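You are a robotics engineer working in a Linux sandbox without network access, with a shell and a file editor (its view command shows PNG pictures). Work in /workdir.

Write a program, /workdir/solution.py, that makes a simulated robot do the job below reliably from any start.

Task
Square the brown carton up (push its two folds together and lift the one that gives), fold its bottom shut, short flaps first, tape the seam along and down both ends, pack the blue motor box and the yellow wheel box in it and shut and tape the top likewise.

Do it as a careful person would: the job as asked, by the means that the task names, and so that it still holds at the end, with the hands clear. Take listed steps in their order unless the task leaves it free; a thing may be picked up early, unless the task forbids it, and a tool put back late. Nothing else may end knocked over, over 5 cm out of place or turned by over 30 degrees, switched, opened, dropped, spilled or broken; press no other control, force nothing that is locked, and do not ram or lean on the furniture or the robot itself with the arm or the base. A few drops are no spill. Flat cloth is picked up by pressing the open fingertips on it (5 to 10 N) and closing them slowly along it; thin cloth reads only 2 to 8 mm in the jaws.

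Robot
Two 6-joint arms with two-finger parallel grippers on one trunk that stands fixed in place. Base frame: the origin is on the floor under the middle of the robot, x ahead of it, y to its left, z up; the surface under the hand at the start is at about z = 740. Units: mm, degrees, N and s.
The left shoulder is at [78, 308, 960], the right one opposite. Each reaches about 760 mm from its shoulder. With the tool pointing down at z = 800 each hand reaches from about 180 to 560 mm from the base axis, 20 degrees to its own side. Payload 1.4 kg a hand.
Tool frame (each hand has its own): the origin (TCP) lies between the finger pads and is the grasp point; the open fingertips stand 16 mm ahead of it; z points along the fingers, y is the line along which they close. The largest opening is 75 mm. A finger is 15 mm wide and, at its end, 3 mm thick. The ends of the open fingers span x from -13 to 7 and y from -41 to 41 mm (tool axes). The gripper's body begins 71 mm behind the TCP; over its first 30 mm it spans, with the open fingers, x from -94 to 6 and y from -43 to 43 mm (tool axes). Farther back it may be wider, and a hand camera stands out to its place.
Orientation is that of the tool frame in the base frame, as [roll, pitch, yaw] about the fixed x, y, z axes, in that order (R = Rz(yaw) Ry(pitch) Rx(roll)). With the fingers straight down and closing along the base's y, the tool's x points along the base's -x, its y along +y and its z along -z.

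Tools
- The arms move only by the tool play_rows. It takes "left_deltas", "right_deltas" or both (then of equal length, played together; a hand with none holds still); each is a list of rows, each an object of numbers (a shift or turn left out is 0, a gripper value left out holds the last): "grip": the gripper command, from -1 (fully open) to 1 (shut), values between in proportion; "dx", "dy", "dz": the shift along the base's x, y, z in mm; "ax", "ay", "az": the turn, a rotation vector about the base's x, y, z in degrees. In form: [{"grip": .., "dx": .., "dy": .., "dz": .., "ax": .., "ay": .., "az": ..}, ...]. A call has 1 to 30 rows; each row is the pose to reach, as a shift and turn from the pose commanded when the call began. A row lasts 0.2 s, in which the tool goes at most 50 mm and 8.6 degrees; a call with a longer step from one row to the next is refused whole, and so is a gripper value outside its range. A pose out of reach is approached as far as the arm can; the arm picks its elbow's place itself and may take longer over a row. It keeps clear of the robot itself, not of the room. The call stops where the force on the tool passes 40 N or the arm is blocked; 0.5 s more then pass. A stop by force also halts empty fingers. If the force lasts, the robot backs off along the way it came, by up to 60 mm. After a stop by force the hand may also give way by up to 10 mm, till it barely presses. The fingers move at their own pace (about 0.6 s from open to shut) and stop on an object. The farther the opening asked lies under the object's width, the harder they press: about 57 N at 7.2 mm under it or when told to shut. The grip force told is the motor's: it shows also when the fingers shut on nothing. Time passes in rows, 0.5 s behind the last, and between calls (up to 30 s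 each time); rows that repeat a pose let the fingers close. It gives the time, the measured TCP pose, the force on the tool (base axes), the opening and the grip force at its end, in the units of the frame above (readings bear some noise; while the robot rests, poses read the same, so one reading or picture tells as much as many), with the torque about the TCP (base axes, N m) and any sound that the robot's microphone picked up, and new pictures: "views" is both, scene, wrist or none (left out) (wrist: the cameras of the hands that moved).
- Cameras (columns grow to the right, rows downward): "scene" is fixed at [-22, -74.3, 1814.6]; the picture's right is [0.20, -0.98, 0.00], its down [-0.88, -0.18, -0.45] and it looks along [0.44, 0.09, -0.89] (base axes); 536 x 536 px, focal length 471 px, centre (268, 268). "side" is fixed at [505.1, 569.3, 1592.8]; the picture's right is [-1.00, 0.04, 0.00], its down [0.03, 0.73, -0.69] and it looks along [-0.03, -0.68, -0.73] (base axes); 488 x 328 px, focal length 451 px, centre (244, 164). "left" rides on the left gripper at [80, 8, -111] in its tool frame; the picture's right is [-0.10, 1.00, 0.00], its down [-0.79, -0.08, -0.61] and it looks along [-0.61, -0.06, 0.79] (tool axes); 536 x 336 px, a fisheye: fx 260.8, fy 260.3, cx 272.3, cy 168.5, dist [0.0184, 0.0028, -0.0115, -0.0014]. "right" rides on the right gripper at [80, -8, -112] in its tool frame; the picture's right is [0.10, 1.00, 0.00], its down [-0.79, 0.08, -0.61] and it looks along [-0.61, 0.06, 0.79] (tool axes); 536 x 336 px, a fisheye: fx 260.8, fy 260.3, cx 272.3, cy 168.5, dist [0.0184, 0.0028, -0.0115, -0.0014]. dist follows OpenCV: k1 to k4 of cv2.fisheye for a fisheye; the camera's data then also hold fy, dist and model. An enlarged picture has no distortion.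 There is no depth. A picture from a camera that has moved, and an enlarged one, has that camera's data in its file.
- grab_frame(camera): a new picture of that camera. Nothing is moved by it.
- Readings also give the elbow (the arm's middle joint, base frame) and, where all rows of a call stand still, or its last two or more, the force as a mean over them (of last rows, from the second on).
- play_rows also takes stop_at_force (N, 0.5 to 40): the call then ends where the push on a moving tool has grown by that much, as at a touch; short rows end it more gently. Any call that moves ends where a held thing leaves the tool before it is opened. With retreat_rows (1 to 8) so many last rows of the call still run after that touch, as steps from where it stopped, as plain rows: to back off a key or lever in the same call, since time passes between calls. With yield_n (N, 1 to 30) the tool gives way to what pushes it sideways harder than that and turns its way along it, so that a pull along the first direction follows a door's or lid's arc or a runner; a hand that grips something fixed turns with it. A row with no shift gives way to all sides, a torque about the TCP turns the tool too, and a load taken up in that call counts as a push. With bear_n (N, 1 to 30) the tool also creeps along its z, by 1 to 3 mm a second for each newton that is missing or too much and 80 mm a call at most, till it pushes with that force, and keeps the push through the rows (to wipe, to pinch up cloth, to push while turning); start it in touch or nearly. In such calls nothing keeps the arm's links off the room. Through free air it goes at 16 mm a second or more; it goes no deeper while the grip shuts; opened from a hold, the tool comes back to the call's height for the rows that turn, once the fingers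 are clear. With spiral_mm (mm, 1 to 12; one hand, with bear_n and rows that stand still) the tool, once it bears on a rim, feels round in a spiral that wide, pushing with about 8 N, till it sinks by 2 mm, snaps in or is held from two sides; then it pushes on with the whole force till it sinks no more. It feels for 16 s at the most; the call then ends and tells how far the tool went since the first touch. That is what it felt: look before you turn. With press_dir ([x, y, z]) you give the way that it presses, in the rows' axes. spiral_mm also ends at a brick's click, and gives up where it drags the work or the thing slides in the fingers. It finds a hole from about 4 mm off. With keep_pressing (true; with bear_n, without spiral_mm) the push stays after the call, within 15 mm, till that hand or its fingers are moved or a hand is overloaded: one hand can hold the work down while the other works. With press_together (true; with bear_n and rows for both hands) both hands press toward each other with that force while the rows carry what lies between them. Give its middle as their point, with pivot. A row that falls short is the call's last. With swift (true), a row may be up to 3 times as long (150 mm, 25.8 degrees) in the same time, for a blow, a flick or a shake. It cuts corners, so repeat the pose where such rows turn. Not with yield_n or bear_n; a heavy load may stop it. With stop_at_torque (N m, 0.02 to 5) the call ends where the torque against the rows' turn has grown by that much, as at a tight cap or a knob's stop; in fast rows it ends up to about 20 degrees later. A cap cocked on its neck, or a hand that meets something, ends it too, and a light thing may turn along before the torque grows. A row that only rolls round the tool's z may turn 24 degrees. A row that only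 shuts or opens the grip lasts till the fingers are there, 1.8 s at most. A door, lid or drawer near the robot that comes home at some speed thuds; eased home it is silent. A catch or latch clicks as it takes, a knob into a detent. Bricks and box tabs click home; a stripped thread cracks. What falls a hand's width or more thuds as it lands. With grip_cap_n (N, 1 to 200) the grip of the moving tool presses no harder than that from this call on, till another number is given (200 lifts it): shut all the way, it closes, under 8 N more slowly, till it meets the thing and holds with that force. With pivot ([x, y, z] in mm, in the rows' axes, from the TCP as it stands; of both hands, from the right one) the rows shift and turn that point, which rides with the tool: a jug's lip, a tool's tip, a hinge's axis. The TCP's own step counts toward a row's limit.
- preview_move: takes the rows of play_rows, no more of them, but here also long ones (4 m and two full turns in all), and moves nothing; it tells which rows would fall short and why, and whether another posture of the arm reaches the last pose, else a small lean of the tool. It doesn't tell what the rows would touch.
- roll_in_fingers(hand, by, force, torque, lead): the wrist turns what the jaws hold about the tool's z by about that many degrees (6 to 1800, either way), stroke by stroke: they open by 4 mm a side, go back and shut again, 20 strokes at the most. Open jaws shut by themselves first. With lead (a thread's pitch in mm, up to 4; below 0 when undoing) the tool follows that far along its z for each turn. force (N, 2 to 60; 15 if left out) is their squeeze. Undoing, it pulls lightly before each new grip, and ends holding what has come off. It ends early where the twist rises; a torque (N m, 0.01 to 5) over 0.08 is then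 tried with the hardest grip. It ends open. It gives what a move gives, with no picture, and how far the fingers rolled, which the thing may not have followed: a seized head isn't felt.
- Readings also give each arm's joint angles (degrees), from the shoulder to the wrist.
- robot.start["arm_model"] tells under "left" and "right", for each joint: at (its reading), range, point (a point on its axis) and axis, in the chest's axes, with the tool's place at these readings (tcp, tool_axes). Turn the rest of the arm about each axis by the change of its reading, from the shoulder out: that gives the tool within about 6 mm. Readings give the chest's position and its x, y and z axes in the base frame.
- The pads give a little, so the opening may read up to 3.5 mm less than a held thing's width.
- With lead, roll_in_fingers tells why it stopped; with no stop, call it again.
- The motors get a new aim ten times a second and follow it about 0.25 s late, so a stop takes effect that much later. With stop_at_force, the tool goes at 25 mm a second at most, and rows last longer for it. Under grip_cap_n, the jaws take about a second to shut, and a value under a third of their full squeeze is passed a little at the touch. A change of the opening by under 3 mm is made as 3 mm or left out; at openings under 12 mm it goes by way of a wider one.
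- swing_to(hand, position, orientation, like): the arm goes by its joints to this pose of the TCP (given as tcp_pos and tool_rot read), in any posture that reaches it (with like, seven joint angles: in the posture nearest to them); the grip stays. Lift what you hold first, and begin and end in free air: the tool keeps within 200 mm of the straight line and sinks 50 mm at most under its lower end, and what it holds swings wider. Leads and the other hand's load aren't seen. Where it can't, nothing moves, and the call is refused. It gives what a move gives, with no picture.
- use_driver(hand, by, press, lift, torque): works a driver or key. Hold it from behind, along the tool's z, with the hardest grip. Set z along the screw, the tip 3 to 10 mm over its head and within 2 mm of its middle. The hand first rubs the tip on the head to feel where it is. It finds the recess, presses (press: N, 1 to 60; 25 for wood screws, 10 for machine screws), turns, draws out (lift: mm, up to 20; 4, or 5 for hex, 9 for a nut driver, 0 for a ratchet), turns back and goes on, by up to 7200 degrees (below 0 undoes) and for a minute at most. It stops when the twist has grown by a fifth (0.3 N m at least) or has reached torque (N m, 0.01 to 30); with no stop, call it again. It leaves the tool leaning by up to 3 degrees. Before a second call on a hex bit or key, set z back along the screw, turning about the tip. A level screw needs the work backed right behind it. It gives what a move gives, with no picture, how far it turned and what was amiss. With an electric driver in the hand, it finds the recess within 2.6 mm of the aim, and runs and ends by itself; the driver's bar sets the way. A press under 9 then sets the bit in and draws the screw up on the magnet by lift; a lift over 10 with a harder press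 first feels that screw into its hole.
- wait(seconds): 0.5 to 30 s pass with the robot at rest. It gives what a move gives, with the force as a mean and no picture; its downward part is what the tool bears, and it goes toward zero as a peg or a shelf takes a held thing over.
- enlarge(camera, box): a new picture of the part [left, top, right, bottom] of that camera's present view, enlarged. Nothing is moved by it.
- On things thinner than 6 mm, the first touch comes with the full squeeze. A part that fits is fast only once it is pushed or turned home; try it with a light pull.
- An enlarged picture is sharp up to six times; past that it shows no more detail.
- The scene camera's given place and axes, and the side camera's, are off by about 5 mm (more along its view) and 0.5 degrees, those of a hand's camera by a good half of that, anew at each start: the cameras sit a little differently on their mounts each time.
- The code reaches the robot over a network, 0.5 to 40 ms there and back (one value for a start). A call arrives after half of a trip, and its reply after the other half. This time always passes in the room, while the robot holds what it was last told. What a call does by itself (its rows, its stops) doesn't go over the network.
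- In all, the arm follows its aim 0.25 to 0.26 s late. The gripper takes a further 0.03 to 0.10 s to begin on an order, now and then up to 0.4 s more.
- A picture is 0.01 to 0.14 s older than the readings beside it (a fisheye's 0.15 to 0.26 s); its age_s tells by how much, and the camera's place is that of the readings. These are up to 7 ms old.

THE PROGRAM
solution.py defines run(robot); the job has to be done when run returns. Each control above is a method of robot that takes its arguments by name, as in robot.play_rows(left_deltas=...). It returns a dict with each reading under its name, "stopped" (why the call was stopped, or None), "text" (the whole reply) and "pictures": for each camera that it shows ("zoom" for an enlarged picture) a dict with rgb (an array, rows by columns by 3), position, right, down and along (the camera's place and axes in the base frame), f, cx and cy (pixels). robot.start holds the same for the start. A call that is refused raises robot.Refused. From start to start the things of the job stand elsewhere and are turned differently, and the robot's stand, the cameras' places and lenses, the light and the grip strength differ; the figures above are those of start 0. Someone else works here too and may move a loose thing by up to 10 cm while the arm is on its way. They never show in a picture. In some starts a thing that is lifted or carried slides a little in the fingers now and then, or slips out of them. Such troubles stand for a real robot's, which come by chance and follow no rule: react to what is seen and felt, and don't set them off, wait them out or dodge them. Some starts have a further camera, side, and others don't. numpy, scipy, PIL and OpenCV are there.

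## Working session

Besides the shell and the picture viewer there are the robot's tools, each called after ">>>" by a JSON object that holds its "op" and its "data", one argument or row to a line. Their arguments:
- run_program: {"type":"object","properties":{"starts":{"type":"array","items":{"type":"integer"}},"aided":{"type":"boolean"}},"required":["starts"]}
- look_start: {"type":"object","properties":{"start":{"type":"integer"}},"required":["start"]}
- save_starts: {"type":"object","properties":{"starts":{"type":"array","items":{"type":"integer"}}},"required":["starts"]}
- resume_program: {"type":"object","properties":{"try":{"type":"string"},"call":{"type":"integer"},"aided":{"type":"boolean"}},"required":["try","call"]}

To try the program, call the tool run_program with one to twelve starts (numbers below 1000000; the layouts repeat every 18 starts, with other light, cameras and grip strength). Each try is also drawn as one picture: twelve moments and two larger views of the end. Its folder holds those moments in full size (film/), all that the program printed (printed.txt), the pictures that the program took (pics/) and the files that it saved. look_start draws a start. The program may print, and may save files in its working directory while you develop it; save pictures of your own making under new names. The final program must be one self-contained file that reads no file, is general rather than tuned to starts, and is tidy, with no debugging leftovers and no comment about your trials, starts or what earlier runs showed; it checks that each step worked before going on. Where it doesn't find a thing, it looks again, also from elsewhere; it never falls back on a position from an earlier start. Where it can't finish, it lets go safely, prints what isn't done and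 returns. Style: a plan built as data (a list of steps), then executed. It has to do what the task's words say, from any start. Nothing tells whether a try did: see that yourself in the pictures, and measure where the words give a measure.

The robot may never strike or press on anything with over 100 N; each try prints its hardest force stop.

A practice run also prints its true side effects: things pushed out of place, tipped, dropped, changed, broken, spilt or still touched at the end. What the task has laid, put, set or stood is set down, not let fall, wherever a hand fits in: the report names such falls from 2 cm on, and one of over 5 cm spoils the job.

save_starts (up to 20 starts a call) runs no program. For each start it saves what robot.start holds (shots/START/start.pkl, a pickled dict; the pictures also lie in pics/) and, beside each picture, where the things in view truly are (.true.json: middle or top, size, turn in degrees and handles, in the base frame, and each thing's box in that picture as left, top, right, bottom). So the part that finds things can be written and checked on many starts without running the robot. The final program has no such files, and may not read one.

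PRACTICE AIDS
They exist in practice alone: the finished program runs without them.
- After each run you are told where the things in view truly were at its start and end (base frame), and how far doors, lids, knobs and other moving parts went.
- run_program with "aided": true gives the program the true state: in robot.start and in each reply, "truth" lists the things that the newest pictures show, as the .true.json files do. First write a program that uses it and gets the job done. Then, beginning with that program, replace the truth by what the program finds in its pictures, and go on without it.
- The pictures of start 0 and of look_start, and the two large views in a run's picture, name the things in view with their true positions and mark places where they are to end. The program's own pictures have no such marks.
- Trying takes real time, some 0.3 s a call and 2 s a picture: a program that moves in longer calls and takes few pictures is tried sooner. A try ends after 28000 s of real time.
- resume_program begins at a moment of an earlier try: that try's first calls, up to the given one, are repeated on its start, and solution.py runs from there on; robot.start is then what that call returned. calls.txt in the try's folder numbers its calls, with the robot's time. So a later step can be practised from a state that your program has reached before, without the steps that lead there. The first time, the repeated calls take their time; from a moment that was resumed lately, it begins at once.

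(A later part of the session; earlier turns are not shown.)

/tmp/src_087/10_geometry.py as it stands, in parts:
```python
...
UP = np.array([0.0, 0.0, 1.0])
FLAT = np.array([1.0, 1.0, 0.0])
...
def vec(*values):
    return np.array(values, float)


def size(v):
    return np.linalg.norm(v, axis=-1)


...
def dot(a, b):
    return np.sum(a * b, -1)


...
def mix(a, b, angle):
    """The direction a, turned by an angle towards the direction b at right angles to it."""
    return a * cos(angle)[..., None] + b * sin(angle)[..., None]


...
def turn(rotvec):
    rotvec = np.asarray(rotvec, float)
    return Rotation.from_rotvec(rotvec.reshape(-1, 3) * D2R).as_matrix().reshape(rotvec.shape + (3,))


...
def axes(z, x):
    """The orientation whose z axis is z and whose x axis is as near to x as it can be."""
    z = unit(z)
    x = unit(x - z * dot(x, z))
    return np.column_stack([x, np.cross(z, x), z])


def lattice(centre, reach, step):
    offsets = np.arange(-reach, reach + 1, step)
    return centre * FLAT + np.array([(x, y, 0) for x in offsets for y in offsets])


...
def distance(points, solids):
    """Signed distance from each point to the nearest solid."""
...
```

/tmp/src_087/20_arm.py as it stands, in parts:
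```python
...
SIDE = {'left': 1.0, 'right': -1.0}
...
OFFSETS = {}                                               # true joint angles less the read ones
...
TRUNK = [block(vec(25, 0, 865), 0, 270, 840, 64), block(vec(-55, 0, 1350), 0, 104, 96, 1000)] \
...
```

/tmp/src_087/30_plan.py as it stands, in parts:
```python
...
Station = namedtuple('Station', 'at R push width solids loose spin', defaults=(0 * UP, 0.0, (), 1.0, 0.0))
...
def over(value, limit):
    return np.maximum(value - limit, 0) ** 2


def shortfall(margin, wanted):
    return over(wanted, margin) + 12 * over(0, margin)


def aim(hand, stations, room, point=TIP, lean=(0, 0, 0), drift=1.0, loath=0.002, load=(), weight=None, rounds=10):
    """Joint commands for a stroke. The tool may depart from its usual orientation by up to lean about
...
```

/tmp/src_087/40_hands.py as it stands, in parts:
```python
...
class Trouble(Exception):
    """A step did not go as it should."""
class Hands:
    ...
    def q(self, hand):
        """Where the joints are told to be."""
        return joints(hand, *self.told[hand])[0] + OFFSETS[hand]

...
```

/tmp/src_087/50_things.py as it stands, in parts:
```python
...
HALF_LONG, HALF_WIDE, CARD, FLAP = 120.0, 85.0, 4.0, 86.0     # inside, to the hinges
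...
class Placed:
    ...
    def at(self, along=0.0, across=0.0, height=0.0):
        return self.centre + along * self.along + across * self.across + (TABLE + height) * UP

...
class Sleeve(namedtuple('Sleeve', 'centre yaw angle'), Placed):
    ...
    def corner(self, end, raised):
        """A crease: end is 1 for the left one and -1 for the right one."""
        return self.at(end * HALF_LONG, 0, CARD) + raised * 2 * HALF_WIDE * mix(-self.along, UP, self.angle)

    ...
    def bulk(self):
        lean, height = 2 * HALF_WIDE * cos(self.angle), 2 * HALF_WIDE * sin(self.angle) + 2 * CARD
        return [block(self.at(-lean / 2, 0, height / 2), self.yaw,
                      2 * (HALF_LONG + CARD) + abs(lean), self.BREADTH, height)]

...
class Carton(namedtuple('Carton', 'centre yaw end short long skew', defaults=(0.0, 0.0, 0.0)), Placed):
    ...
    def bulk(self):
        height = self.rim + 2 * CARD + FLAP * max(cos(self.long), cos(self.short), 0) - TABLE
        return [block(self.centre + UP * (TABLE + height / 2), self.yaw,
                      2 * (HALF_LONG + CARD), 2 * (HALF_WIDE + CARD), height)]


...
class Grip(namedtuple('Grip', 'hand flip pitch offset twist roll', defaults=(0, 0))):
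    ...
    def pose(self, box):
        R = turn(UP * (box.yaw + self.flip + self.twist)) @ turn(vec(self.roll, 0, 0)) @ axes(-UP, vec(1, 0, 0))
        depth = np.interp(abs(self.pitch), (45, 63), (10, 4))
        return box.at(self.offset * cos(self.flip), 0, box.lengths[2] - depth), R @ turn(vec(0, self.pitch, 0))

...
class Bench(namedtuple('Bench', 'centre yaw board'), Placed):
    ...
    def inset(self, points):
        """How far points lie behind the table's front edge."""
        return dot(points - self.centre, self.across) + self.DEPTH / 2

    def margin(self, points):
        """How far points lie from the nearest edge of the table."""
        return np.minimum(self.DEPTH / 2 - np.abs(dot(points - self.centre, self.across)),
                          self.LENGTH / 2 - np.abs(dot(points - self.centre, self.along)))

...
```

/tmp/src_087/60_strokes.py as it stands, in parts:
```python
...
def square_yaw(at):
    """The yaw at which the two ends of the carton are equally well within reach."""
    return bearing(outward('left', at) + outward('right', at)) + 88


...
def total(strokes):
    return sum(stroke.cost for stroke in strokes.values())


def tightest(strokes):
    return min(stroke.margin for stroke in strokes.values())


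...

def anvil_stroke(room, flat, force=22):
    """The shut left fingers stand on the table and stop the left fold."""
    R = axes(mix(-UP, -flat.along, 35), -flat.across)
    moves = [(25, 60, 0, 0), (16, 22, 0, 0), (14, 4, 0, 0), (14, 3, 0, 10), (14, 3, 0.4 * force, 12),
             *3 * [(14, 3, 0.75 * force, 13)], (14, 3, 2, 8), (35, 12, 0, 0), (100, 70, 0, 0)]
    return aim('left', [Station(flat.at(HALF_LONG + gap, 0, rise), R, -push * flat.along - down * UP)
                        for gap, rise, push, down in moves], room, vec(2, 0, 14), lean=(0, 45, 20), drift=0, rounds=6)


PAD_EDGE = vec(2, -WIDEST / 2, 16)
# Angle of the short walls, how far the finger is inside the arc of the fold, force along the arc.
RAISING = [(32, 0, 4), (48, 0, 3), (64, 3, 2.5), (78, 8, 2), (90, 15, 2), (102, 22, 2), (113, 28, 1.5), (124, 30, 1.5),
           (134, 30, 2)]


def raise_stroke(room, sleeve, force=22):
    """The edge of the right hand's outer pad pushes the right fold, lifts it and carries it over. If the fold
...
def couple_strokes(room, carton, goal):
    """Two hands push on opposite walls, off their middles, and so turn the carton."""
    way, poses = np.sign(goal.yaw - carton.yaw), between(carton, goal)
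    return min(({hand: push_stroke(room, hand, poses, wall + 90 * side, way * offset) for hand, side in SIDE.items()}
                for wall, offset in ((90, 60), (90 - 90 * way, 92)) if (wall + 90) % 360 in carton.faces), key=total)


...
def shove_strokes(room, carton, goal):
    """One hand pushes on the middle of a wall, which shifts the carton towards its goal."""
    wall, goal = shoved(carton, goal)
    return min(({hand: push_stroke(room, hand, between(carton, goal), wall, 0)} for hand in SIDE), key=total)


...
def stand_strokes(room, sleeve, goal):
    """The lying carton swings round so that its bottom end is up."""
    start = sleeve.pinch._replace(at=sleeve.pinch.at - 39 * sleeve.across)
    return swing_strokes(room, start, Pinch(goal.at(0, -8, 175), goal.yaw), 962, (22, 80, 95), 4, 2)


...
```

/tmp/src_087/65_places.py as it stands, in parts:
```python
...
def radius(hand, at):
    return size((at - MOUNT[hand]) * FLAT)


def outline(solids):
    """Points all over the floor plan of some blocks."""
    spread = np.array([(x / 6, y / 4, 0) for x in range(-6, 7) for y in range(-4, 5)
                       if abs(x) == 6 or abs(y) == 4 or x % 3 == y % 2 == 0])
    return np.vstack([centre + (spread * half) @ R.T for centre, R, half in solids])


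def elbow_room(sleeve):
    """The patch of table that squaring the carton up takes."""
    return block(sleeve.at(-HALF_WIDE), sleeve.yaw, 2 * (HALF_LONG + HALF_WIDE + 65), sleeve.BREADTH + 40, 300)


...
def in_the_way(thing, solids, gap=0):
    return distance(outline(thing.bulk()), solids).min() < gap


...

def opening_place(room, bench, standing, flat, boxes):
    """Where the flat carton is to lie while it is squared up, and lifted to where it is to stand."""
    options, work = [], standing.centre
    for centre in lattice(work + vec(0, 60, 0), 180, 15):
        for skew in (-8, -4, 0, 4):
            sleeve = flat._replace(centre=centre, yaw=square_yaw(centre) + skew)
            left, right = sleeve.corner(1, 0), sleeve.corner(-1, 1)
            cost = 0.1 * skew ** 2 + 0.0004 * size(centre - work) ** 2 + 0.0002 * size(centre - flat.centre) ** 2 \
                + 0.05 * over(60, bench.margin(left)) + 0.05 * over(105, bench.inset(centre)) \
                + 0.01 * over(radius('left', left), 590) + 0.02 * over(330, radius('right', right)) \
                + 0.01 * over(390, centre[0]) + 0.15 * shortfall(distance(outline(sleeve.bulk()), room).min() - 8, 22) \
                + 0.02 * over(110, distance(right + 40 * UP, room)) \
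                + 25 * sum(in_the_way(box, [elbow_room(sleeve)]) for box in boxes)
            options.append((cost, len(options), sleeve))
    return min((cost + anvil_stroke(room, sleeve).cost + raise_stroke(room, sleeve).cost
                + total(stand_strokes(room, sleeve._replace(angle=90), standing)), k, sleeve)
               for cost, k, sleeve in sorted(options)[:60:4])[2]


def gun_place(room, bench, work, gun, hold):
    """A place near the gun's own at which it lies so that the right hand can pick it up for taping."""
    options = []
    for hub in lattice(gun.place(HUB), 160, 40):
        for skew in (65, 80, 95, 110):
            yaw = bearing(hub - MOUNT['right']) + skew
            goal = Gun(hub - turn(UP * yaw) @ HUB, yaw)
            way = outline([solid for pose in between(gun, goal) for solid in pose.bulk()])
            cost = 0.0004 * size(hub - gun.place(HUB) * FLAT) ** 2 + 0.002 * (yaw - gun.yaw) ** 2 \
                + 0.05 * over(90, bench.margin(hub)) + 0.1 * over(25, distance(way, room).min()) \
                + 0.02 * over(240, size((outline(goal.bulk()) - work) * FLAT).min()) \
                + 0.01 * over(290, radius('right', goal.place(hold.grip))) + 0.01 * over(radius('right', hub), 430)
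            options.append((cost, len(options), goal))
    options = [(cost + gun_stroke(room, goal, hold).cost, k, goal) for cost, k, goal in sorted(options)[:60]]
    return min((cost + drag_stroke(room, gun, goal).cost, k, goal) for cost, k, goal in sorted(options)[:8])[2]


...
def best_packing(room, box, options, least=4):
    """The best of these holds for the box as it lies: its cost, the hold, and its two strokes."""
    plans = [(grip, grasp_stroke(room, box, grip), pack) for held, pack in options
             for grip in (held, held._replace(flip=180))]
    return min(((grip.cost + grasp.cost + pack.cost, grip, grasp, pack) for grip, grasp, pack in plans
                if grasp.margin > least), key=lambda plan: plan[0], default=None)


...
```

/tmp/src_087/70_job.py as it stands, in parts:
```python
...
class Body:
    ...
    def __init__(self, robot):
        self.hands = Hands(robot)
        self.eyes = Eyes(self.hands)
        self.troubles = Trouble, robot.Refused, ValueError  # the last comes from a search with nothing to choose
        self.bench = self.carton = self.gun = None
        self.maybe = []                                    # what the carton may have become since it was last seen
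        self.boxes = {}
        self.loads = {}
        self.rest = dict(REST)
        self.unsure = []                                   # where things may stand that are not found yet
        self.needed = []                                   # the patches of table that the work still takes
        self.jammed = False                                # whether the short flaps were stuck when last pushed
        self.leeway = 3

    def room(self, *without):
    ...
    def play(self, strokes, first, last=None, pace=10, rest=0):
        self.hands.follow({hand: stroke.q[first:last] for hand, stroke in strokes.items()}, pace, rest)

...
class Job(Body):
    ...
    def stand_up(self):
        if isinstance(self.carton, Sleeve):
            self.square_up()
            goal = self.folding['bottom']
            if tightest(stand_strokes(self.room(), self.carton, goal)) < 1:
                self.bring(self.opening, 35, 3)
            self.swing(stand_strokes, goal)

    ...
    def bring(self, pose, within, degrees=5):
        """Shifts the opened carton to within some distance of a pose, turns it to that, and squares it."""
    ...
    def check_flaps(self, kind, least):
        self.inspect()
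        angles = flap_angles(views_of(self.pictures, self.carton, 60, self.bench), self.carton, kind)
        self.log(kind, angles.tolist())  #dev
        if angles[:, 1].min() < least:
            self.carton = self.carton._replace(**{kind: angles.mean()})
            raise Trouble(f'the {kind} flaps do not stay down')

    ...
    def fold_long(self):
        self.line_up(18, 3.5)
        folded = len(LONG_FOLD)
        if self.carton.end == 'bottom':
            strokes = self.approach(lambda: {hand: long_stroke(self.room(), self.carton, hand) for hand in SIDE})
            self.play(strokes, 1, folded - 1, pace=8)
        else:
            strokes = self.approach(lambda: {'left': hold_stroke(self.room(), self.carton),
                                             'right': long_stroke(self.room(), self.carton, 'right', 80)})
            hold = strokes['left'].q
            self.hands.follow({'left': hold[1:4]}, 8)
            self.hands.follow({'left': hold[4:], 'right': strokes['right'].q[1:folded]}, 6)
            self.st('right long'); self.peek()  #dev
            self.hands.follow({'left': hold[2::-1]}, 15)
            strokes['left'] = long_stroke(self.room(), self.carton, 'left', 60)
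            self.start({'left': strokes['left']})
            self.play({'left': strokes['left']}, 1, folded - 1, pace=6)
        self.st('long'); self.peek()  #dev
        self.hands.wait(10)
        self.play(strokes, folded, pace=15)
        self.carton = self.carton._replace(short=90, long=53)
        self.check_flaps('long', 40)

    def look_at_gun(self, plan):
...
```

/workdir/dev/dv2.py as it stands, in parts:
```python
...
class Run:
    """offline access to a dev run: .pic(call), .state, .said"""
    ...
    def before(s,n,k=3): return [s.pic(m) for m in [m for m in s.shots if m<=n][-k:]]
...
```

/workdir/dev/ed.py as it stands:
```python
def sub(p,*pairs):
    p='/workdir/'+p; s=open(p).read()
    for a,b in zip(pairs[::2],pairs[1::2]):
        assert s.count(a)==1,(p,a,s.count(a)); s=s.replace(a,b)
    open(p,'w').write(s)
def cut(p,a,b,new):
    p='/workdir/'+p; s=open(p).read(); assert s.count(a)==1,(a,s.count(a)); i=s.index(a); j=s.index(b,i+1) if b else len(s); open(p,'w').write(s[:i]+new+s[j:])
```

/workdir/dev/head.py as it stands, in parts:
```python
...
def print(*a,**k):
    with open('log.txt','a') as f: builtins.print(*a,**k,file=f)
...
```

```bash
cd /workdir; python3 - <<'E'
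import sys; sys.path.insert(0,'dev')
from ed import *
cut('src/60_strokes.py','def anvil_stroke(','PAD_EDGE = ','''def anvil_stroke(room, flat, force=22):
    """The shut left fingers stand on the table and stop the left fold. Where the room is tight, the hand
    is swung round towards the robot."""
    moves = [(25, 60, 0, 0), (16, 22, 0, 0), (14, 4, 0, 0), (14, 3, 0, 10), (14, 3, 0.4 * force, 12),
             *3 * [(14, 3, 0.75 * force, 13)], (14, 3, 2, 8), (35, 12, 0, 0), (100, 70, 0, 0)]

    def stroke(swing):
        R = turn(UP * swing) @ axes(mix(-UP, -flat.along, 35), -flat.across)
        return aim('left', [Station(flat.at(HALF_LONG + gap, 0, rise), R, -push * flat.along - down * UP)
                            for gap, rise, push, down in moves], room, vec(2, 0, 14), lean=(0, 45, 20), drift=0, rounds=6)

    return min(((stroke(swing), 0.01 * swing ** 2) for swing in (0, 20)), key=lambda option: option[0].cost + option[1])[0]


''')
E
sed -n '/^def anvil_stroke/,/^RAISING/p' src/60_strokes.py | tail -8
cat > /tmp/t9.py <<'E'
exec(open('/workdir/dev/dv2.py').read())
for d in sys.argv[1:]:
    s=[s for n,s in Run(d).states if s['step']==4][0]; bench=s['bench']; o=s['opening']; OFFSETS.update(s['OFFSETS'])
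    room=TRUNK+bench.bulk()+s['gun'].bulk(); t=time.time(); work=s['folding']['bottom'].centre; flat=s['carton']
    def show(sl):
        a,r=anvil_stroke(room,sl),raise_stroke(room,sl)
        return a.cost+r.cost,f"{sl.centre[:2]} {sl.yaw:.0f} cost {a.cost:.0f} {r.cost:.0f} edge {bench.margin(sl.at(HALF_LONG+14)):.0f} inset {bench.inset(sl.centre):.0f} a/r {a.margin:.0f} {r.margin:.0f} gap {distance(outline(sl.bulk()),room).min():.0f} rad {radius('right',sl.corner(-1,1)):.0f} pitch {a.q[3,1:4].sum():.0f} {r.q[3,1:4].sum():.0f} q5 {a.q[3,4]:.0f} hub {distance(sl.at(HALF_LONG+190,0,200),room):.0f}"
    print(d,show(o)[1],'skew',round(o.yaw-square_yaw(o.centre)))
    for skew in (-32,-26,-20,-14)[:4*(len(sys.argv)<4)]:
        opts=[]
        for centre in lattice(work+vec(0,60,0),180,12):
            sl=flat._replace(centre=centre,yaw=square_yaw(centre)+skew); left,right=sl.corner(1,0),sl.corner(-1,1)
            cost=0.0004*size(centre-work)**2+0.1*over(55,bench.margin(left))+0.05*over(105,bench.inset(centre))+0.01*over(radius('left',left),590)+0.01*over(300,radius('right',right))+0.01*over(370,centre[0])+0.15*shortfall(distance(outline(sl.bulk()),room).min()-8,22)+0.02*over(110,distance(right+40*UP,room))+0.01*over(50,distance(sl.at(HALF_LONG+190,0,200),room))
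            opts.append((cost,len(opts),sl))
        T,c,txt=min((c+t,c,txt) for c,k,sl in sorted(opts)[:3] for t,txt in [show(sl)])
        print('  ',skew,round(T),round(c),txt,flush=True)
E
(python3 /tmp/t9.py 088_start137 085_start118 > /tmp/o1 & python3 /tmp/t9.py 088_start138 085_start122 > /tmp/o2; wait); cat /tmp/o1 /tmp/o2; python3 /tmp/t9.py 085_start108 085_start111 085_start110 085_start115 085_start117 084_start91 085_start119
```

```text
                            for gap, rise, push, down in moves], room, vec(2, 0, 14), lean=(0, 45, 20), drift=0, rounds=6)

    return min(((stroke(swing), 0.01 * swing ** 2) for swing in (0, 20)), key=lambda option: option[0].cost + option[1])[0]


PAD_EDGE = vec(2, -WIDEST / 2, 16)
# Angle of the short walls, how far the finger is inside the arc of the fold, force along the arc.
RAISING = [(32, 0, 4), (48, 0, 3), (64, 3, 2.5), (78, 8, 2), (90, 15, 2), (102, 22, 2), (113, 28, 1.5), (124, 30, 1.5),
088_start137 [456. 119.] 103 cost 6 13 edge -0 inset 114 a/r 23 7 gap 10 rad 481 pitch 142 151 q5 70 hub 51 skew 4
   -32 145 75 [432.  32.] 59 cost 65 5 edge 126 inset 159 a/r -5 36 gap 28 rad 238 pitch 137 181 q5 67 hub -9
   -26 63 46 [408.  56.] 67 cost 12 4 edge 73 inset 125 a/r 9 38 gap 27 rad 252 pitch 136 182 q5 70 hub 6
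   -20 46 37 [384.  56.] 73 cost 5 4 edge 44 inset 109 a/r 23 35 gap 23 rad 253 pitch 144 183 q5 70 hub 37
   -14 107 98 [360.  32.] 77 cost 5 4 edge 37 inset 109 a/r 22 27 gap 13 rad 240 pitch 152 187 q5 60 hub 81
085_start118 [459. 107.] 98 cost 4 5 edge 4 inset 111 a/r 23 19 gap 20 rad 455 pitch 151 150 q5 64 hub 82 skew 0
   -32 43 26 [444.  56.] 61 cost 12 5 edge 99 inset 137 a/r 8 33 gap 33 rad 265 pitch 138 178 q5 64 hub 17
   -26 22 12 [420.  80.] 70 cost 5 5 edge 47 inset 103 a/r 23 32 gap 34 rad 281 pitch 143 180 q5 66 hub 33
   -20 45 36 [396.  56.] 73 cost 5 4 edge 39 inset 103 a/r 22 38 gap 21 rad 265 pitch 151 183 q5 57 hub 76
   -14 91 73 [492. 128.] 86 cost 12 6 edge 32 inset 120 a/r 8 12 gap 23 rad 432 pitch 135 155 q5 76 hub -5
088_start138 [444. 119.] 95 cost 5 4 edge 4 inset 105 a/r 23 23 gap 15 rad 430 pitch 147 159 q5 63 hub 67 skew -4
   -32 44 25 [444.  56.] 61 cost 14 5 edge 114 inset 148 a/r 6 33 gap 29 rad 265 pitch 138 178 q5 64 hub 18
   -26 21 11 [420.  80.] 70 cost 5 5 edge 62 inset 114 a/r 23 32 gap 29 rad 281 pitch 141 180 q5 66 hub 32
   -20 37 26 [396.  68.] 74 cost 6 4 edge 42 inset 105 a/r 21 36 gap 21 rad 273 pitch 149 182 q5 56 hub 68
   -14 95 88 [360.  32.] 77 cost 3 4 edge 36 inset 104 a/r 23 26 gap 15 rad 240 pitch 166 188 q5 58 hub 126
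085_start122 [453.  98.] 101 cost 6 9 edge 14 inset 126 a/r 23 11 gap 33 rad 463 pitch 143 151 q5 71 hub 54 skew 4
   -32 152 83 [432.  20.] 58 cost 63 5 edge 135 inset 166 a/r -7 35 gap 31 rad 230 pitch 137 182 q5 67 hub -7
   -26 72 55 [396.  68.] 68 cost 13 5 edge 53 inset 107 a/r 7 36 gap 46 rad 250 pitch 136 183 q5 69 hub 3
   -20 44 34 [396.  68.] 74 cost 6 4 edge 40 inset 107 a/r 22 39 gap 26 rad 273 pitch 139 182 q5 72 hub 18
   -14 85 75 [372.  44.] 78 cost 6 4 edge 33 inset 107 a/r 22 28 gap 16 rad 260 pitch 145 186 q5 61 hub 63
085_start108 [ 435. -100.] 71 cost 1 3 edge 41 inset 97 a/r 16 18 gap 14 rad 288 pitch 170 191 q5 60 hub 218 skew -8
085_start111 [351.  83.] 100 cost 2 5 edge 132 inset 156 a/r 29 18 gap 30 rad 355 pitch 189 159 q5 58 hub 144 skew 4
085_start110 [408. -67.] 74 cost 1 3 edge 36 inset 102 a/r 17 18 gap 3 rad 270 pitch 179 188 q5 59 hub 154 skew -8
085_start115 [438.  98.] 97 cost 1 3 edge 142 inset 160 a/r 25 16 gap 30 rad 429 pitch 186 177 q5 59 hub 199 skew 0
085_start117 [384. 122.] 104 cost 2 3 edge 113 inset 145 a/r 26 18 gap 39 rad 418 pitch 189 181 q5 59 hub 156 skew 4
084_start91 [ 444. -181.] 67 cost 2 3 edge 60 inset 108 a/r 12 13 gap 18 rad 308 pitch 160 194 q5 63 hub 209 skew -4
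085_start119 [351.  47.] 85 cost 4 4 edge 3 inset 92 a/r 23 23 gap 10 rad 270 pitch 160 183 q5 60 hub 108 skew -8
```

```bash
cd /workdir; python3 - <<'E'
import sys; sys.path.insert(0,'dev')
from ed import *
cut('src/65_places.py','def opening_place(','def gun_place(','''def opening_place(room, bench, standing, flat, boxes):
    """Where the flat carton is to lie while it is squared up. It is best if it can be lifted from there."""
    options, work = [], standing.centre
    for centre in lattice(work + vec(0, 60, 0), 180, 15):
        for skew in (-26, -20, -14, -8, -4, 0, 4):
            sleeve = flat._replace(centre=centre, yaw=square_yaw(centre) + skew)
            left, right = sleeve.corner(1, 0), sleeve.corner(-1, 1)
            cost = min(0.1 * skew ** 2, 20) + 0.0004 * size(centre - work) ** 2 + 0.0002 * size(centre - flat.centre) ** 2 \\
                + 0.05 * over(60, bench.margin(left)) + 0.4 * over(45, bench.margin(left)) \\
                + 0.05 * over(105, bench.inset(centre)) + 0.01 * over(radius('left', left), 590) \\
                + 0.02 * over(330, radius('right', right)) + 0.01 * over(390, centre[0]) \\
                + 0.15 * shortfall(distance(outline(sleeve.bulk()), room).min() - 8, 22) \\
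                + 0.02 * over(110, distance(right + 40 * UP, room)) \\
                + 0.1 * over(40, distance(sleeve.at(HALF_LONG + 190, 0, 200), room)) \\
                + 25 * sum(in_the_way(box, [elbow_room(sleeve)]) for box in boxes)
            options.append((cost, len(options), sleeve))
    return min((cost + anvil_stroke(room, sleeve).cost + raise_stroke(room, sleeve).cost
                + min(total(stand_strokes(room, sleeve._replace(angle=90), standing)), 150), k, sleeve)
               for cost, k, sleeve in sorted(options)[:45:3])[2]


def lifting_place(room, bench, standing, sleeve):
    """Where the squared carton is to lie so that the hands can lift it to where it is to stand."""
    def cost(pose):
        return total(stand_strokes(room, pose, standing)) + 0.3 * size(pose.centre - sleeve.centre) \\
            + 0.05 * over(115, bench.inset(pose.centre)) + 0.1 * over(40, distance(outline(pose.bulk()), room).min())

    spots = [standing.at(along, across) * FLAT for along in (30, 75) for across in (-60, -20)]
    return min((sleeve._replace(centre=at, yaw=square_yaw(at) + skew) for at in spots for skew in (-4, 3)), key=cost)


''')
sub('src/70_job.py',
"""                self.bring(self.opening, 35, 3)
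""","""                self.bring(lifting_place(self.room(), self.bench, goal, self.carton), 25, 3)
""",
"""        self.jammed = False                                # whether the short flaps were stuck when last pushed
""","""        self.jammed = False                                # whether the short flaps were stuck when last pushed
        self.first = None                                  # the hand whose long flap gave while the other one did not
""",
"""            self.play(strokes, 1, folded - 1, pace=8)
        else:""","""            if self.first:
                self.play({self.first: strokes[self.first]}, 1, folded, pace=8)
            self.play({hand: strokes[hand] for hand in SIDE if hand != self.first}, 1, folded - 1, pace=8)
        else:""",
"""        self.carton = self.carton._replace(short=90, long=53)
        self.check_flaps('long', 40)
""","""        self.carton = before = self.carton._replace(short=90, long=53)
        self.check_flaps('long', 40)
        shift = dot(self.carton.centre - before.centre, before.across)
        self.log('shift', round(shift))  #dev
        self.first = None if abs(shift) < 25 else 'left' if shift > 0 else 'right'
        if self.first:
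            self.carton = self.carton._replace(long=25)
            raise Trouble('a long flap pushed the carton aside instead of folding')
""")
E
cat > /tmp/t9.py <<'E'
exec(open('/workdir/dev/dv2.py').read())
for d in sys.argv[1:]:
    S=Run(d).states; s=[s for n,s in S if s['step']==3][0]; bench=s['bench']; o=s['opening']; OFFSETS.update(s['OFFSETS'])
    room=TRUNK+bench.bulk()+s['gun'].bulk(); t=time.time(); G=s['folding']['bottom']
    stay=[b for n,b in s['boxes'].items() if best_packing(room+[x for m,c in s['boxes'].items() if m!=n for x in c.bulk()],b,s['packings'][n])]
    sl=opening_place(room,bench,G,s['carton'],stay); a,r=anvil_stroke(room,sl),raise_stroke(room,sl); t=time.time()-t
    st=stand_strokes(room,sl._replace(angle=92),G)
    x=f"{int(d.split('start')[1])%18} old {o.centre[:2]} {o.yaw:.0f} new {sl.centre[:2]} {sl.yaw:.0f} edge {bench.margin(sl.at(HALF_LONG+14)):.0f} a/r {a.margin:.0f} {r.margin:.0f} gap {distance(outline(sl.bulk()),room).min():.0f} stand {tightest(st):.0f} t{t:.0f}"
    if tightest(st)<1:
        t=time.time(); L=lifting_place(room,bench,G,sl._replace(angle=92)); st=stand_strokes(room,L,G)
        x+=f" lift {L.centre[:2]} {L.yaw:.0f} m {[round(v.margin) for v in st.values()]} c{total(st):.0f} t{time.time()-t:.0f} couple {tightest(couple_strokes(room,sl._replace(angle=92),sl._replace(angle=92,yaw=square_yaw(sl.centre)))):.0f} shove {tightest(shove_strokes(room,sl._replace(angle=92),L)):.0f}"
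    print(x,flush=True)
E
(python3 /tmp/t9.py 088_start137 085_start118 085_start119 085_start108 085_start111 084_start91 > /tmp/o1 & python3 /tmp/t9.py 088_start138 085_start122 085_start110 084_start96 084_start105 085_start125 > /tmp/o2; wait); cat /tmp/o1 /tmp/o2
python3 - <<'E'
exec(open('/workdir/dev/dv2.py').read())
o=[]
for d in sorted(glob.glob('runs/08[458]_*')):
    L=[m.thing for n,t,m,tr in Run(d[5:]).said if t=='carton' and isinstance(m.thing,Carton)]
    o+=[(a.end[0],round(dot(b.centre-a.centre,a.across))) for a,b in zip(L,L[1:]) if a.long<20 and b.long==53]
print([v for e,v in o if e=='b'],[v for e,v in o if e=='t'])
E
```

```text
11 old [456. 119.] 103 new [396.  74.] 75 edge 36 a/r 23 36 gap 21 stand -66 t39 lift [437.9  15.2] 92 m [-4, 3] c157 t17 couple 6 shove 6
10 old [459. 107.] 98 new [429.  77.] 69 edge 56 a/r 22 31 gap 27 stand -72 t35 lift [430.1  48.4] 96 m [8, 2] c81 t5 couple 7 shove 4
11 old [351.  47.] 85 new [396.  62.] 74 edge 43 a/r 23 36 gap 18 stand -57 t39 lift [398.6   6.7] 92 m [-5, 3] c126 t17 couple 8 shove 6
0 old [ 435. -100.] 71 new [540. -25.] 60 edge 88 a/r 13 25 gap 28 stand -59 t32 lift [466.1 -66.7] 85 m [9, 9] c39 t3 couple 9 shove 8
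3 old [351.  83.] 100 new [351.  68.] 99 edge 135 a/r 30 10 gap 37 stand 7 t27
1 old [ 444. -181.] 67 new [ 444. -181.] 67 edge 60 a/r 12 13 gap 18 stand 8 t29
12 old [444. 119.] 95 new [414.  89.] 76 edge 37 a/r 23 29 gap 17 stand -47 t37 lift [428.6  60.1] 97 m [11, 3] c65 t6 couple 8 shove 7
14 old [453.  98.] 101 new [453.  83.] 92 edge 38 a/r 22 22 gap 21 stand -23 t39 lift [456.9  24.8] 93 m [-5, 0] c204 t17 couple 8 shove 7
2 old [408. -67.] 74 new [498.  -7.] 61 edge 82 a/r 22 32 gap 27 stand -57 t33 lift [451.7 -19.9] 89 m [10, 8] c49 t3 couple 7 shove 6
6 old [ 459. -166.] 73 new [ 459. -166.] 69 edge 57 a/r 12 12 gap 41 stand 7 t20
15 old [438. -37.] 77 new [498.  -7.] 67 edge 85 a/r 18 27 gap 27 stand -36 t33 lift [451.7 -19.9] 89 m [8, 8] c50 t4 couple 10 shove 10
17 old [366.  62.] 98 new [366.  62.] 98 edge 111 a/r 31 17 gap 61 stand 8 t18
[2, 0, 0, 0, 3, 0, 1, 0, -4, -1, 2, 2, 2, -1, -5, 1, 1, 2, 0, -1, 3, 1, 2, 2] [2, 4, 2, 3, 1, 1, 2, 0, 1, 0, 2, 1, -3, 2, 0, 2, 1, 0, 5]
```

```bash
cd /workdir; cat src/65_places.py; cat /tmp/t9.py
```

```text
# ------------------------------------------------------------------------------------------- places
# Where the work is done, chosen so that both arms reach it and have room.

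def radius(hand, at):
    return size((at - MOUNT[hand]) * FLAT)


def outline(solids):
    """Points all over the floor plan of some blocks."""
    spread = np.array([(x / 6, y / 4, 0) for x in range(-6, 7) for y in range(-4, 5)
                       if abs(x) == 6 or abs(y) == 4 or x % 3 == y % 2 == 0])
    return np.vstack([centre + (spread * half) @ R.T for centre, R, half in solids])


def elbow_room(sleeve):
    """The patch of table that squaring the carton up takes."""
    return block(sleeve.at(-HALF_WIDE), sleeve.yaw, 2 * (HALF_LONG + HALF_WIDE + 65), sleeve.BREADTH + 40, 300)


def work_patches(work, upright):
    """The patches of table that turning the carton and holding it by its ends take."""
    return [block(work + UP * TABLE, yaw, 440, 185, 300) for yaw in (0, 45, 90, 135)] \
        + [block(upright.at(), upright.yaw, 480, 230, 300)]


def in_the_way(thing, solids, gap=0):
    return distance(outline(thing.bulk()), solids).min() < gap


def cramped(room, bench, spots):
    """A cost for standing the carton too near the table's edge, the leaflet or the robot."""
    return 0.06 * over(135, bench.inset(spots)) + 0.3 * over(170, distance(spots + TABLE * UP, bench.board.bulk())) \
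        + 0.1 * over(210, distance(spots + 900 * UP, room))


def work_place(room, bench):
    """The centre at which the carton is to stand, its yaw for taping, and the hold on the gun."""
    spots = lattice(vec(450, -70, 0), 150, 12)
    rough = cramped(room, bench, spots) + 0.004 * over(radius('left', spots), 510) + 0.01 * over(radius('right', spots), 465)
    options = []
    for k in np.flatnonzero(rough < rough.min() + 50):
        for skew, hold in itertools.product((-4, 0, 4, 8), HOLDS):
            yaw = bearing(MOUNT['left'] - spots[k]) + skew
            cost = rough[k] + hold.cost + 0.3 * (skew - 4) ** 2 + 3 * tape_stroke(room, Carton(spots[k], yaw, 'top'), hold).cost
            options.append((cost, k, yaw, hold))

    def whole_cost(option):
        cost, k, yaw, hold = option
        bottom, top = (Carton(spots[k], yaw, end) for end in RIM)
        steady = [stroke for carton in (bottom, top)
                  for stroke in steady_strokes(room, carton, hold, tape_stroke(room, carton, hold))]
        return cost + 3 * tape_stroke(room, bottom, hold).cost + sum(stroke.cost for stroke in steady) \
            + total({hand: long_stroke(room, top, hand) for hand in SIDE}) + hold_stroke(room, top).cost

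    _, k, yaw, hold = min(sorted(options)[:40:2], key=whole_cost)
    return spots[k], yaw, hold


def packing_place(room, bench, work, hand):
    """The nearest place to the work place at which a hand reaches into the carton."""
    spots = lattice(work, 200, 8)
    return spots[np.argmin(size(spots - work) + 0.2 * over(radius(hand, spots), 455) + cramped(room, bench, spots))]


def place_for(plan, room, bench, work, end):
    """Where the carton is to stand, at the work place or near it, so that the hands can play the strokes of a plan."""
    spots = lattice(work, 40, 40)
    costs = 0.5 * size(spots - work) + cramped(room, bench, spots) + [total(plan(room, squarely(at, end))) for at in spots]
    return squarely(spots[costs.argmin()], end)


def opening_place(room, bench, standing, flat, boxes):
    """Where the flat carton is to lie while it is squared up. It is best if it can be lifted from there."""
    options, work = [], standing.centre
    for centre in lattice(work + vec(0, 60, 0), 180, 15):
        for skew in (-26, -20, -14, -8, -4, 0, 4):
            sleeve = flat._replace(centre=centre, yaw=square_yaw(centre) + skew)
            left, right = sleeve.corner(1, 0), sleeve.corner(-1, 1)
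            cost = min(0.1 * skew ** 2, 20) + 0.0004 * size(centre - work) ** 2 + 0.0002 * size(centre - flat.centre) ** 2 \
                + 0.05 * over(60, bench.margin(left)) + 0.4 * over(45, bench.margin(left)) \
                + 0.05 * over(105, bench.inset(centre)) + 0.01 * over(radius('left', left), 590) \
                + 0.02 * over(330, radius('right', right)) + 0.01 * over(390, centre[0]) \
                + 0.15 * shortfall(distance(outline(sleeve.bulk()), room).min() - 8, 22) \
                + 0.02 * over(110, distance(right + 40 * UP, room)) \
                + 0.1 * over(40, distance(sleeve.at(HALF_LONG + 190, 0, 200), room)) \
                + 25 * sum(in_the_way(box, [elbow_room(sleeve)]) for box in boxes)
            options.append((cost, len(options), sleeve))
    return min((cost + anvil_stroke(room, sleeve).cost + raise_stroke(room, sleeve).cost
                + min(total(stand_strokes(room, sleeve._replace(angle=90), standing)), 150), k, sleeve)
               for cost, k, sleeve in sorted(options)[:45:3])[2]


def lifting_place(room, bench, standing, sleeve):
    """Where the squared carton is to lie so that the hands can lift it to where it is to stand."""
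    def cost(pose):
        return total(stand_strokes(room, pose, standing)) + 0.3 * size(pose.centre - sleeve.centre) \
            + 0.05 * over(115, bench.inset(pose.centre)) + 0.1 * over(40, distance(outline(pose.bulk()), room).min())

    spots = [standing.at(along, across) * FLAT for along in (30, 75) for across in (-60, -20)]
    return min((sleeve._replace(centre=at, yaw=square_yaw(at) + skew) for at in spots for skew in (-4, 3)), key=cost)


def gun_place(room, bench, work, gun, hold):
    """A place near the gun's own at which it lies so that the right hand can pick it up for taping."""
    options = []
    for hub in lattice(gun.place(HUB), 160, 40):
        for skew in (65, 80, 95, 110):
            yaw = bearing(hub - MOUNT['right']) + skew
            goal = Gun(hub - turn(UP * yaw) @ HUB, yaw)
            way = outline([solid for pose in between(gun, goal) for solid in pose.bulk()])
            cost = 0.0004 * size(hub - gun.place(HUB) * FLAT) ** 2 + 0.002 * (yaw - gun.yaw) ** 2 \
                + 0.05 * over(90, bench.margin(hub)) + 0.1 * over(25, distance(way, room).min()) \
                + 0.02 * over(240, size((outline(goal.bulk()) - work) * FLAT).min()) \
                + 0.01 * over(290, radius('right', goal.place(hold.grip))) + 0.01 * over(radius('right', hub), 430)
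            options.append((cost, len(options), goal))
    options = [(cost + gun_stroke(room, goal, hold).cost, k, goal) for cost, k, goal in sorted(options)[:60]]
    return min((cost + drag_stroke(room, gun, goal).cost, k, goal) for cost, k, goal in sorted(options)[:8])[2]


def packing_grips(room, carton, hand, box, first):
    """The holds with which a box can be lowered into the carton, each with its stroke."""
    grips = [Grip(hand, 0, pitch, offset) for pitch in (0, -8, 8, 16) for offset in (0, -14, 14)]
    options = [(grip, pack_stroke(room, carton, box, grip, first)) for grip in grips]
    return [(grip, stroke) for grip, stroke in options if stroke.margin > -3]


def best_packing(room, box, options, least=4):
    """The best of these holds for the box as it lies: its cost, the hold, and its two strokes."""
    plans = [(grip, grasp_stroke(room, box, grip), pack) for held, pack in options
             for grip in (held, held._replace(flip=180))]
    return min(((grip.cost + grasp.cost + pack.cost, grip, grasp, pack) for grip, grasp, pack in plans
                if grasp.margin > least), key=lambda plan: plan[0], default=None)


def free_spots(room, bench):
    spots = lattice(vec(350, -100, 0), 750, 25)
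    return spots[(bench.margin(spots) > 55) & (distance(spots + UP * (TABLE + 5), room) > 65)]


def waiting_cost(room, bench, needed, hand, spots):
    """How ill spots suit a box that waits to be packed by a hand."""
    low = spots + UP * (TABLE + 25)
    return 0.01 * over(radius(hand, spots), 430) + 0.02 * over(260, radius(hand, spots)) \
        + 150 * (distance(low, needed) < 55) + 0.02 * over(90, np.maximum(distance(low, needed), 55)) \
        + 0.02 * over(100, distance(low, room)) + 0.02 * over(170, distance(low, TRUNK)) \
        + 0.02 * over(80, bench.margin(spots))


def grasps(room, box, hand):
    """The best few holds that a hand has on a box, each with its cost."""
    grips = [Grip(hand, flip, pitch, offset, *skew) for flip in (0, 180)
             for pitch in (-63, -59, *range(-54, 55, 9), 59, 63) for offset in ((0,) if abs(pitch) < 50 else (0, -24, 24))
             for skew in ((0, 0), (14, 0), (-14, 0), (0, 14), (0, -14))]
    strokes = ((grip, grasp_stroke(room, box, grip)) for grip in grips)
    return sorted((grip.cost + stroke.cost, grip) for grip, stroke in strokes if stroke.margin > 4)[:3]


def hops(room, box, hand, spots, costs, packer):
    """Ways for a hand to move a box to one of some spots: cost, hold and goal, the best first."""
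    plans = []
    for cost, grip in grasps(room, box, hand):
        for k in np.argsort(costs + 0.1 * over(radius(hand, spots), 450 + 4 * abs(grip.pitch)))[:32:2]:
            for skew in range(0, 360, 20):
                goal = box._replace(centre=spots[k], yaw=bearing(spots[k] - MOUNT[packer]) + skew)
                lay = grasp_stroke(room, goal, grip)
                if lay.margin > 4:
                    plans.append((costs[k] + cost + lay.cost + 30 * sin(skew) ** 2, grip, goal))
    return sorted(plans, key=lambda plan: plan[0])


def best_hop(room, bench, carton, box, needed, packer, packings):
    """The move that takes a box off the needed patches to where the packing hand can pack it. If only the other
    hand reaches the box, that one hands it over, on the table or on the flat carton."""
    flat = isinstance(carton, Sleeve)
    spots = free_spots(room + carton.bulk(), bench)
    spots = spots[size(spots - box.centre) > 40]
    room = room if flat else room + carton.bulk()
    plans = hops(room, box, packer, spots, waiting_cost(room, bench, needed, packer, spots)
                 + 0.01 * size(spots - box.centre), packer)
    fitting = (plan for gap in (12, 4) for plan in plans[:150]
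               if not in_the_way(plan[2], needed, gap) and best_packing(room, plan[2], packings, gap))
    if not plans:
        spots = np.vstack([spots] + [carton.at(along, across, carton.thickness(along) - 2 - TABLE) for along in
                                     range(-230, 61, 29) for across in range(-75, 76, 25) if flat])
        plans = hops(room, box, OTHER[packer], spots, 0.003 * over(radius(packer, spots), 450) + spots[:, 2], packer)
        fitting = (plan for plan in plans[:40:4] if grasps(room, plan[2], packer))
    return next(itertools.chain(fitting, plans), None)


exec(open('/workdir/dev/dv2.py').read())
for d in sys.argv[1:]:
    S=Run(d).states; s=[s for n,s in S if s['step']==3][0]; bench=s['bench']; o=s['opening']; OFFSETS.update(s['OFFSETS'])
    room=TRUNK+bench.bulk()+s['gun'].bulk(); t=time.time(); G=s['folding']['bottom']
    stay=[b for n,b in s['boxes'].items() if best_packing(room+[x for m,c in s['boxes'].items() if m!=n for x in c.bulk()],b,s['packings'][n])]
    sl=opening_place(room,bench,G,s['carton'],stay); a,r=anvil_stroke(room,sl),raise_stroke(room,sl); t=time.time()-t
    st=stand_strokes(room,sl._replace(angle=92),G)
    x=f"{int(d.split('start')[1])%18} old {o.centre[:2]} {o.yaw:.0f} new {sl.centre[:2]} {sl.yaw:.0f} edge {bench.margin(sl.at(HALF_LONG+14)):.0f} a/r {a.margin:.0f} {r.margin:.0f} gap {distance(outline(sl.bulk()),room).min():.0f} stand {tightest(st):.0f} t{t:.0f}"
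    if tightest(st)<1:
        t=time.time(); L=lifting_place(room,bench,G,sl._replace(angle=92)); st=stand_strokes(room,L,G)
        x+=f" lift {L.centre[:2]} {L.yaw:.0f} m {[round(v.margin) for v in st.values()]} c{total(st):.0f} t{time.time()-t:.0f} couple {tightest(couple_strokes(room,sl._replace(angle=92),sl._replace(angle=92,yaw=square_yaw(sl.centre)))):.0f} shove {tightest(shove_strokes(room,sl._replace(angle=92),L)):.0f}"
    print(x,flush=True)
```

```bash
cd /workdir; diff /tmp/src_087/65_places.py src/65_places.py | head -120; diff /tmp/src_087/70_job.py src/70_job.py; diff /tmp/src_087/60_strokes.py src/60_strokes.py
```

```text
73c73
<     """Where the flat carton is to lie while it is squared up, and lifted to where it is to stand."""
---
>     """Where the flat carton is to lie while it is squared up. It is best if it can be lifted from there."""
76c76
<         for skew in (-8, -4, 0, 4):
---
>         for skew in (-26, -20, -14, -8, -4, 0, 4):
79,82c79,83
<             cost = 0.1 * skew ** 2 + 0.0004 * size(centre - work) ** 2 + 0.0002 * size(centre - flat.centre) ** 2 \
<                 + 0.05 * over(60, bench.margin(left)) + 0.05 * over(105, bench.inset(centre)) \
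<                 + 0.01 * over(radius('left', left), 590) + 0.02 * over(330, radius('right', right)) \
<                 + 0.01 * over(390, centre[0]) + 0.15 * shortfall(distance(outline(sleeve.bulk()), room).min() - 8, 22) \
---
>             cost = min(0.1 * skew ** 2, 20) + 0.0004 * size(centre - work) ** 2 + 0.0002 * size(centre - flat.centre) ** 2 \
>                 + 0.05 * over(60, bench.margin(left)) + 0.4 * over(45, bench.margin(left)) \
>                 + 0.05 * over(105, bench.inset(centre)) + 0.01 * over(radius('left', left), 590) \
>                 + 0.02 * over(330, radius('right', right)) + 0.01 * over(390, centre[0]) \
>                 + 0.15 * shortfall(distance(outline(sleeve.bulk()), room).min() - 8, 22) \
83a85
>                 + 0.1 * over(40, distance(sleeve.at(HALF_LONG + 190, 0, 200), room)) \
87,88c89,100
<                 + total(stand_strokes(room, sleeve._replace(angle=90), standing)), k, sleeve)
<                for cost, k, sleeve in sorted(options)[:60:4])[2]
---
>                 + min(total(stand_strokes(room, sleeve._replace(angle=90), standing)), 150), k, sleeve)
>                for cost, k, sleeve in sorted(options)[:45:3])[2]
> 
> 
> def lifting_place(room, bench, standing, sleeve):
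>     """Where the squared carton is to lie so that the hands can lift it to where it is to stand."""
>     def cost(pose):
>         return total(stand_strokes(room, pose, standing)) + 0.3 * size(pose.centre - sleeve.centre) \
>             + 0.05 * over(115, bench.inset(pose.centre)) + 0.1 * over(40, distance(outline(pose.bulk()), room).min())
> 
>     spots = [standing.at(along, across) * FLAT for along in (30, 75) for across in (-60, -20)]
>     return min((sleeve._replace(centre=at, yaw=square_yaw(at) + skew) for at in spots for skew in (-4, 3)), key=cost)
25a26
>         self.first = None                                  # the hand whose long flap gave while the other one did not
494c495
<                 self.bring(self.opening, 35, 3)
---
>                 self.bring(lifting_place(self.room(), self.bench, goal, self.carton), 25, 3)
585c586,588
<             self.play(strokes, 1, folded - 1, pace=8)
---
>             if self.first:
>                 self.play({self.first: strokes[self.first]}, 1, folded, pace=8)
>             self.play({hand: strokes[hand] for hand in SIDE if hand != self.first}, 1, folded - 1, pace=8)
600c603
<         self.carton = self.carton._replace(short=90, long=53)
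---
>         self.carton = before = self.carton._replace(short=90, long=53)
601a605,610
>         shift = dot(self.carton.centre - before.centre, before.across)
>         self.log('shift', round(shift))  #dev
>         self.first = None if abs(shift) < 25 else 'left' if shift > 0 else 'right'
>         if self.first:
>             self.carton = self.carton._replace(long=25)
>             raise Trouble('a long flap pushed the carton aside instead of folding')
154,155c154,155
<     """The shut left fingers stand on the table and stop the left fold."""
<     R = axes(mix(-UP, -flat.along, 35), -flat.across)
---
>     """The shut left fingers stand on the table and stop the left fold. Where the room is tight, the hand
>     is swung round towards the robot."""
158,159c158,164
<     return aim('left', [Station(flat.at(HALF_LONG + gap, 0, rise), R, -push * flat.along - down * UP)
<                         for gap, rise, push, down in moves], room, vec(2, 0, 14), lean=(0, 45, 20), drift=0, rounds=6)
---
> 
>     def stroke(swing):
>         R = turn(UP * swing) @ axes(mix(-UP, -flat.along, 35), -flat.across)
>         return aim('left', [Station(flat.at(HALF_LONG + gap, 0, rise), R, -push * flat.along - down * UP)
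>                             for gap, rise, push, down in moves], room, vec(2, 0, 14), lean=(0, 45, 20), drift=0, rounds=6)
> 
>     return min(((stroke(swing), 0.01 * swing ** 2) for swing in (0, 20)), key=lambda option: option[0].cost + option[1])[0]
```

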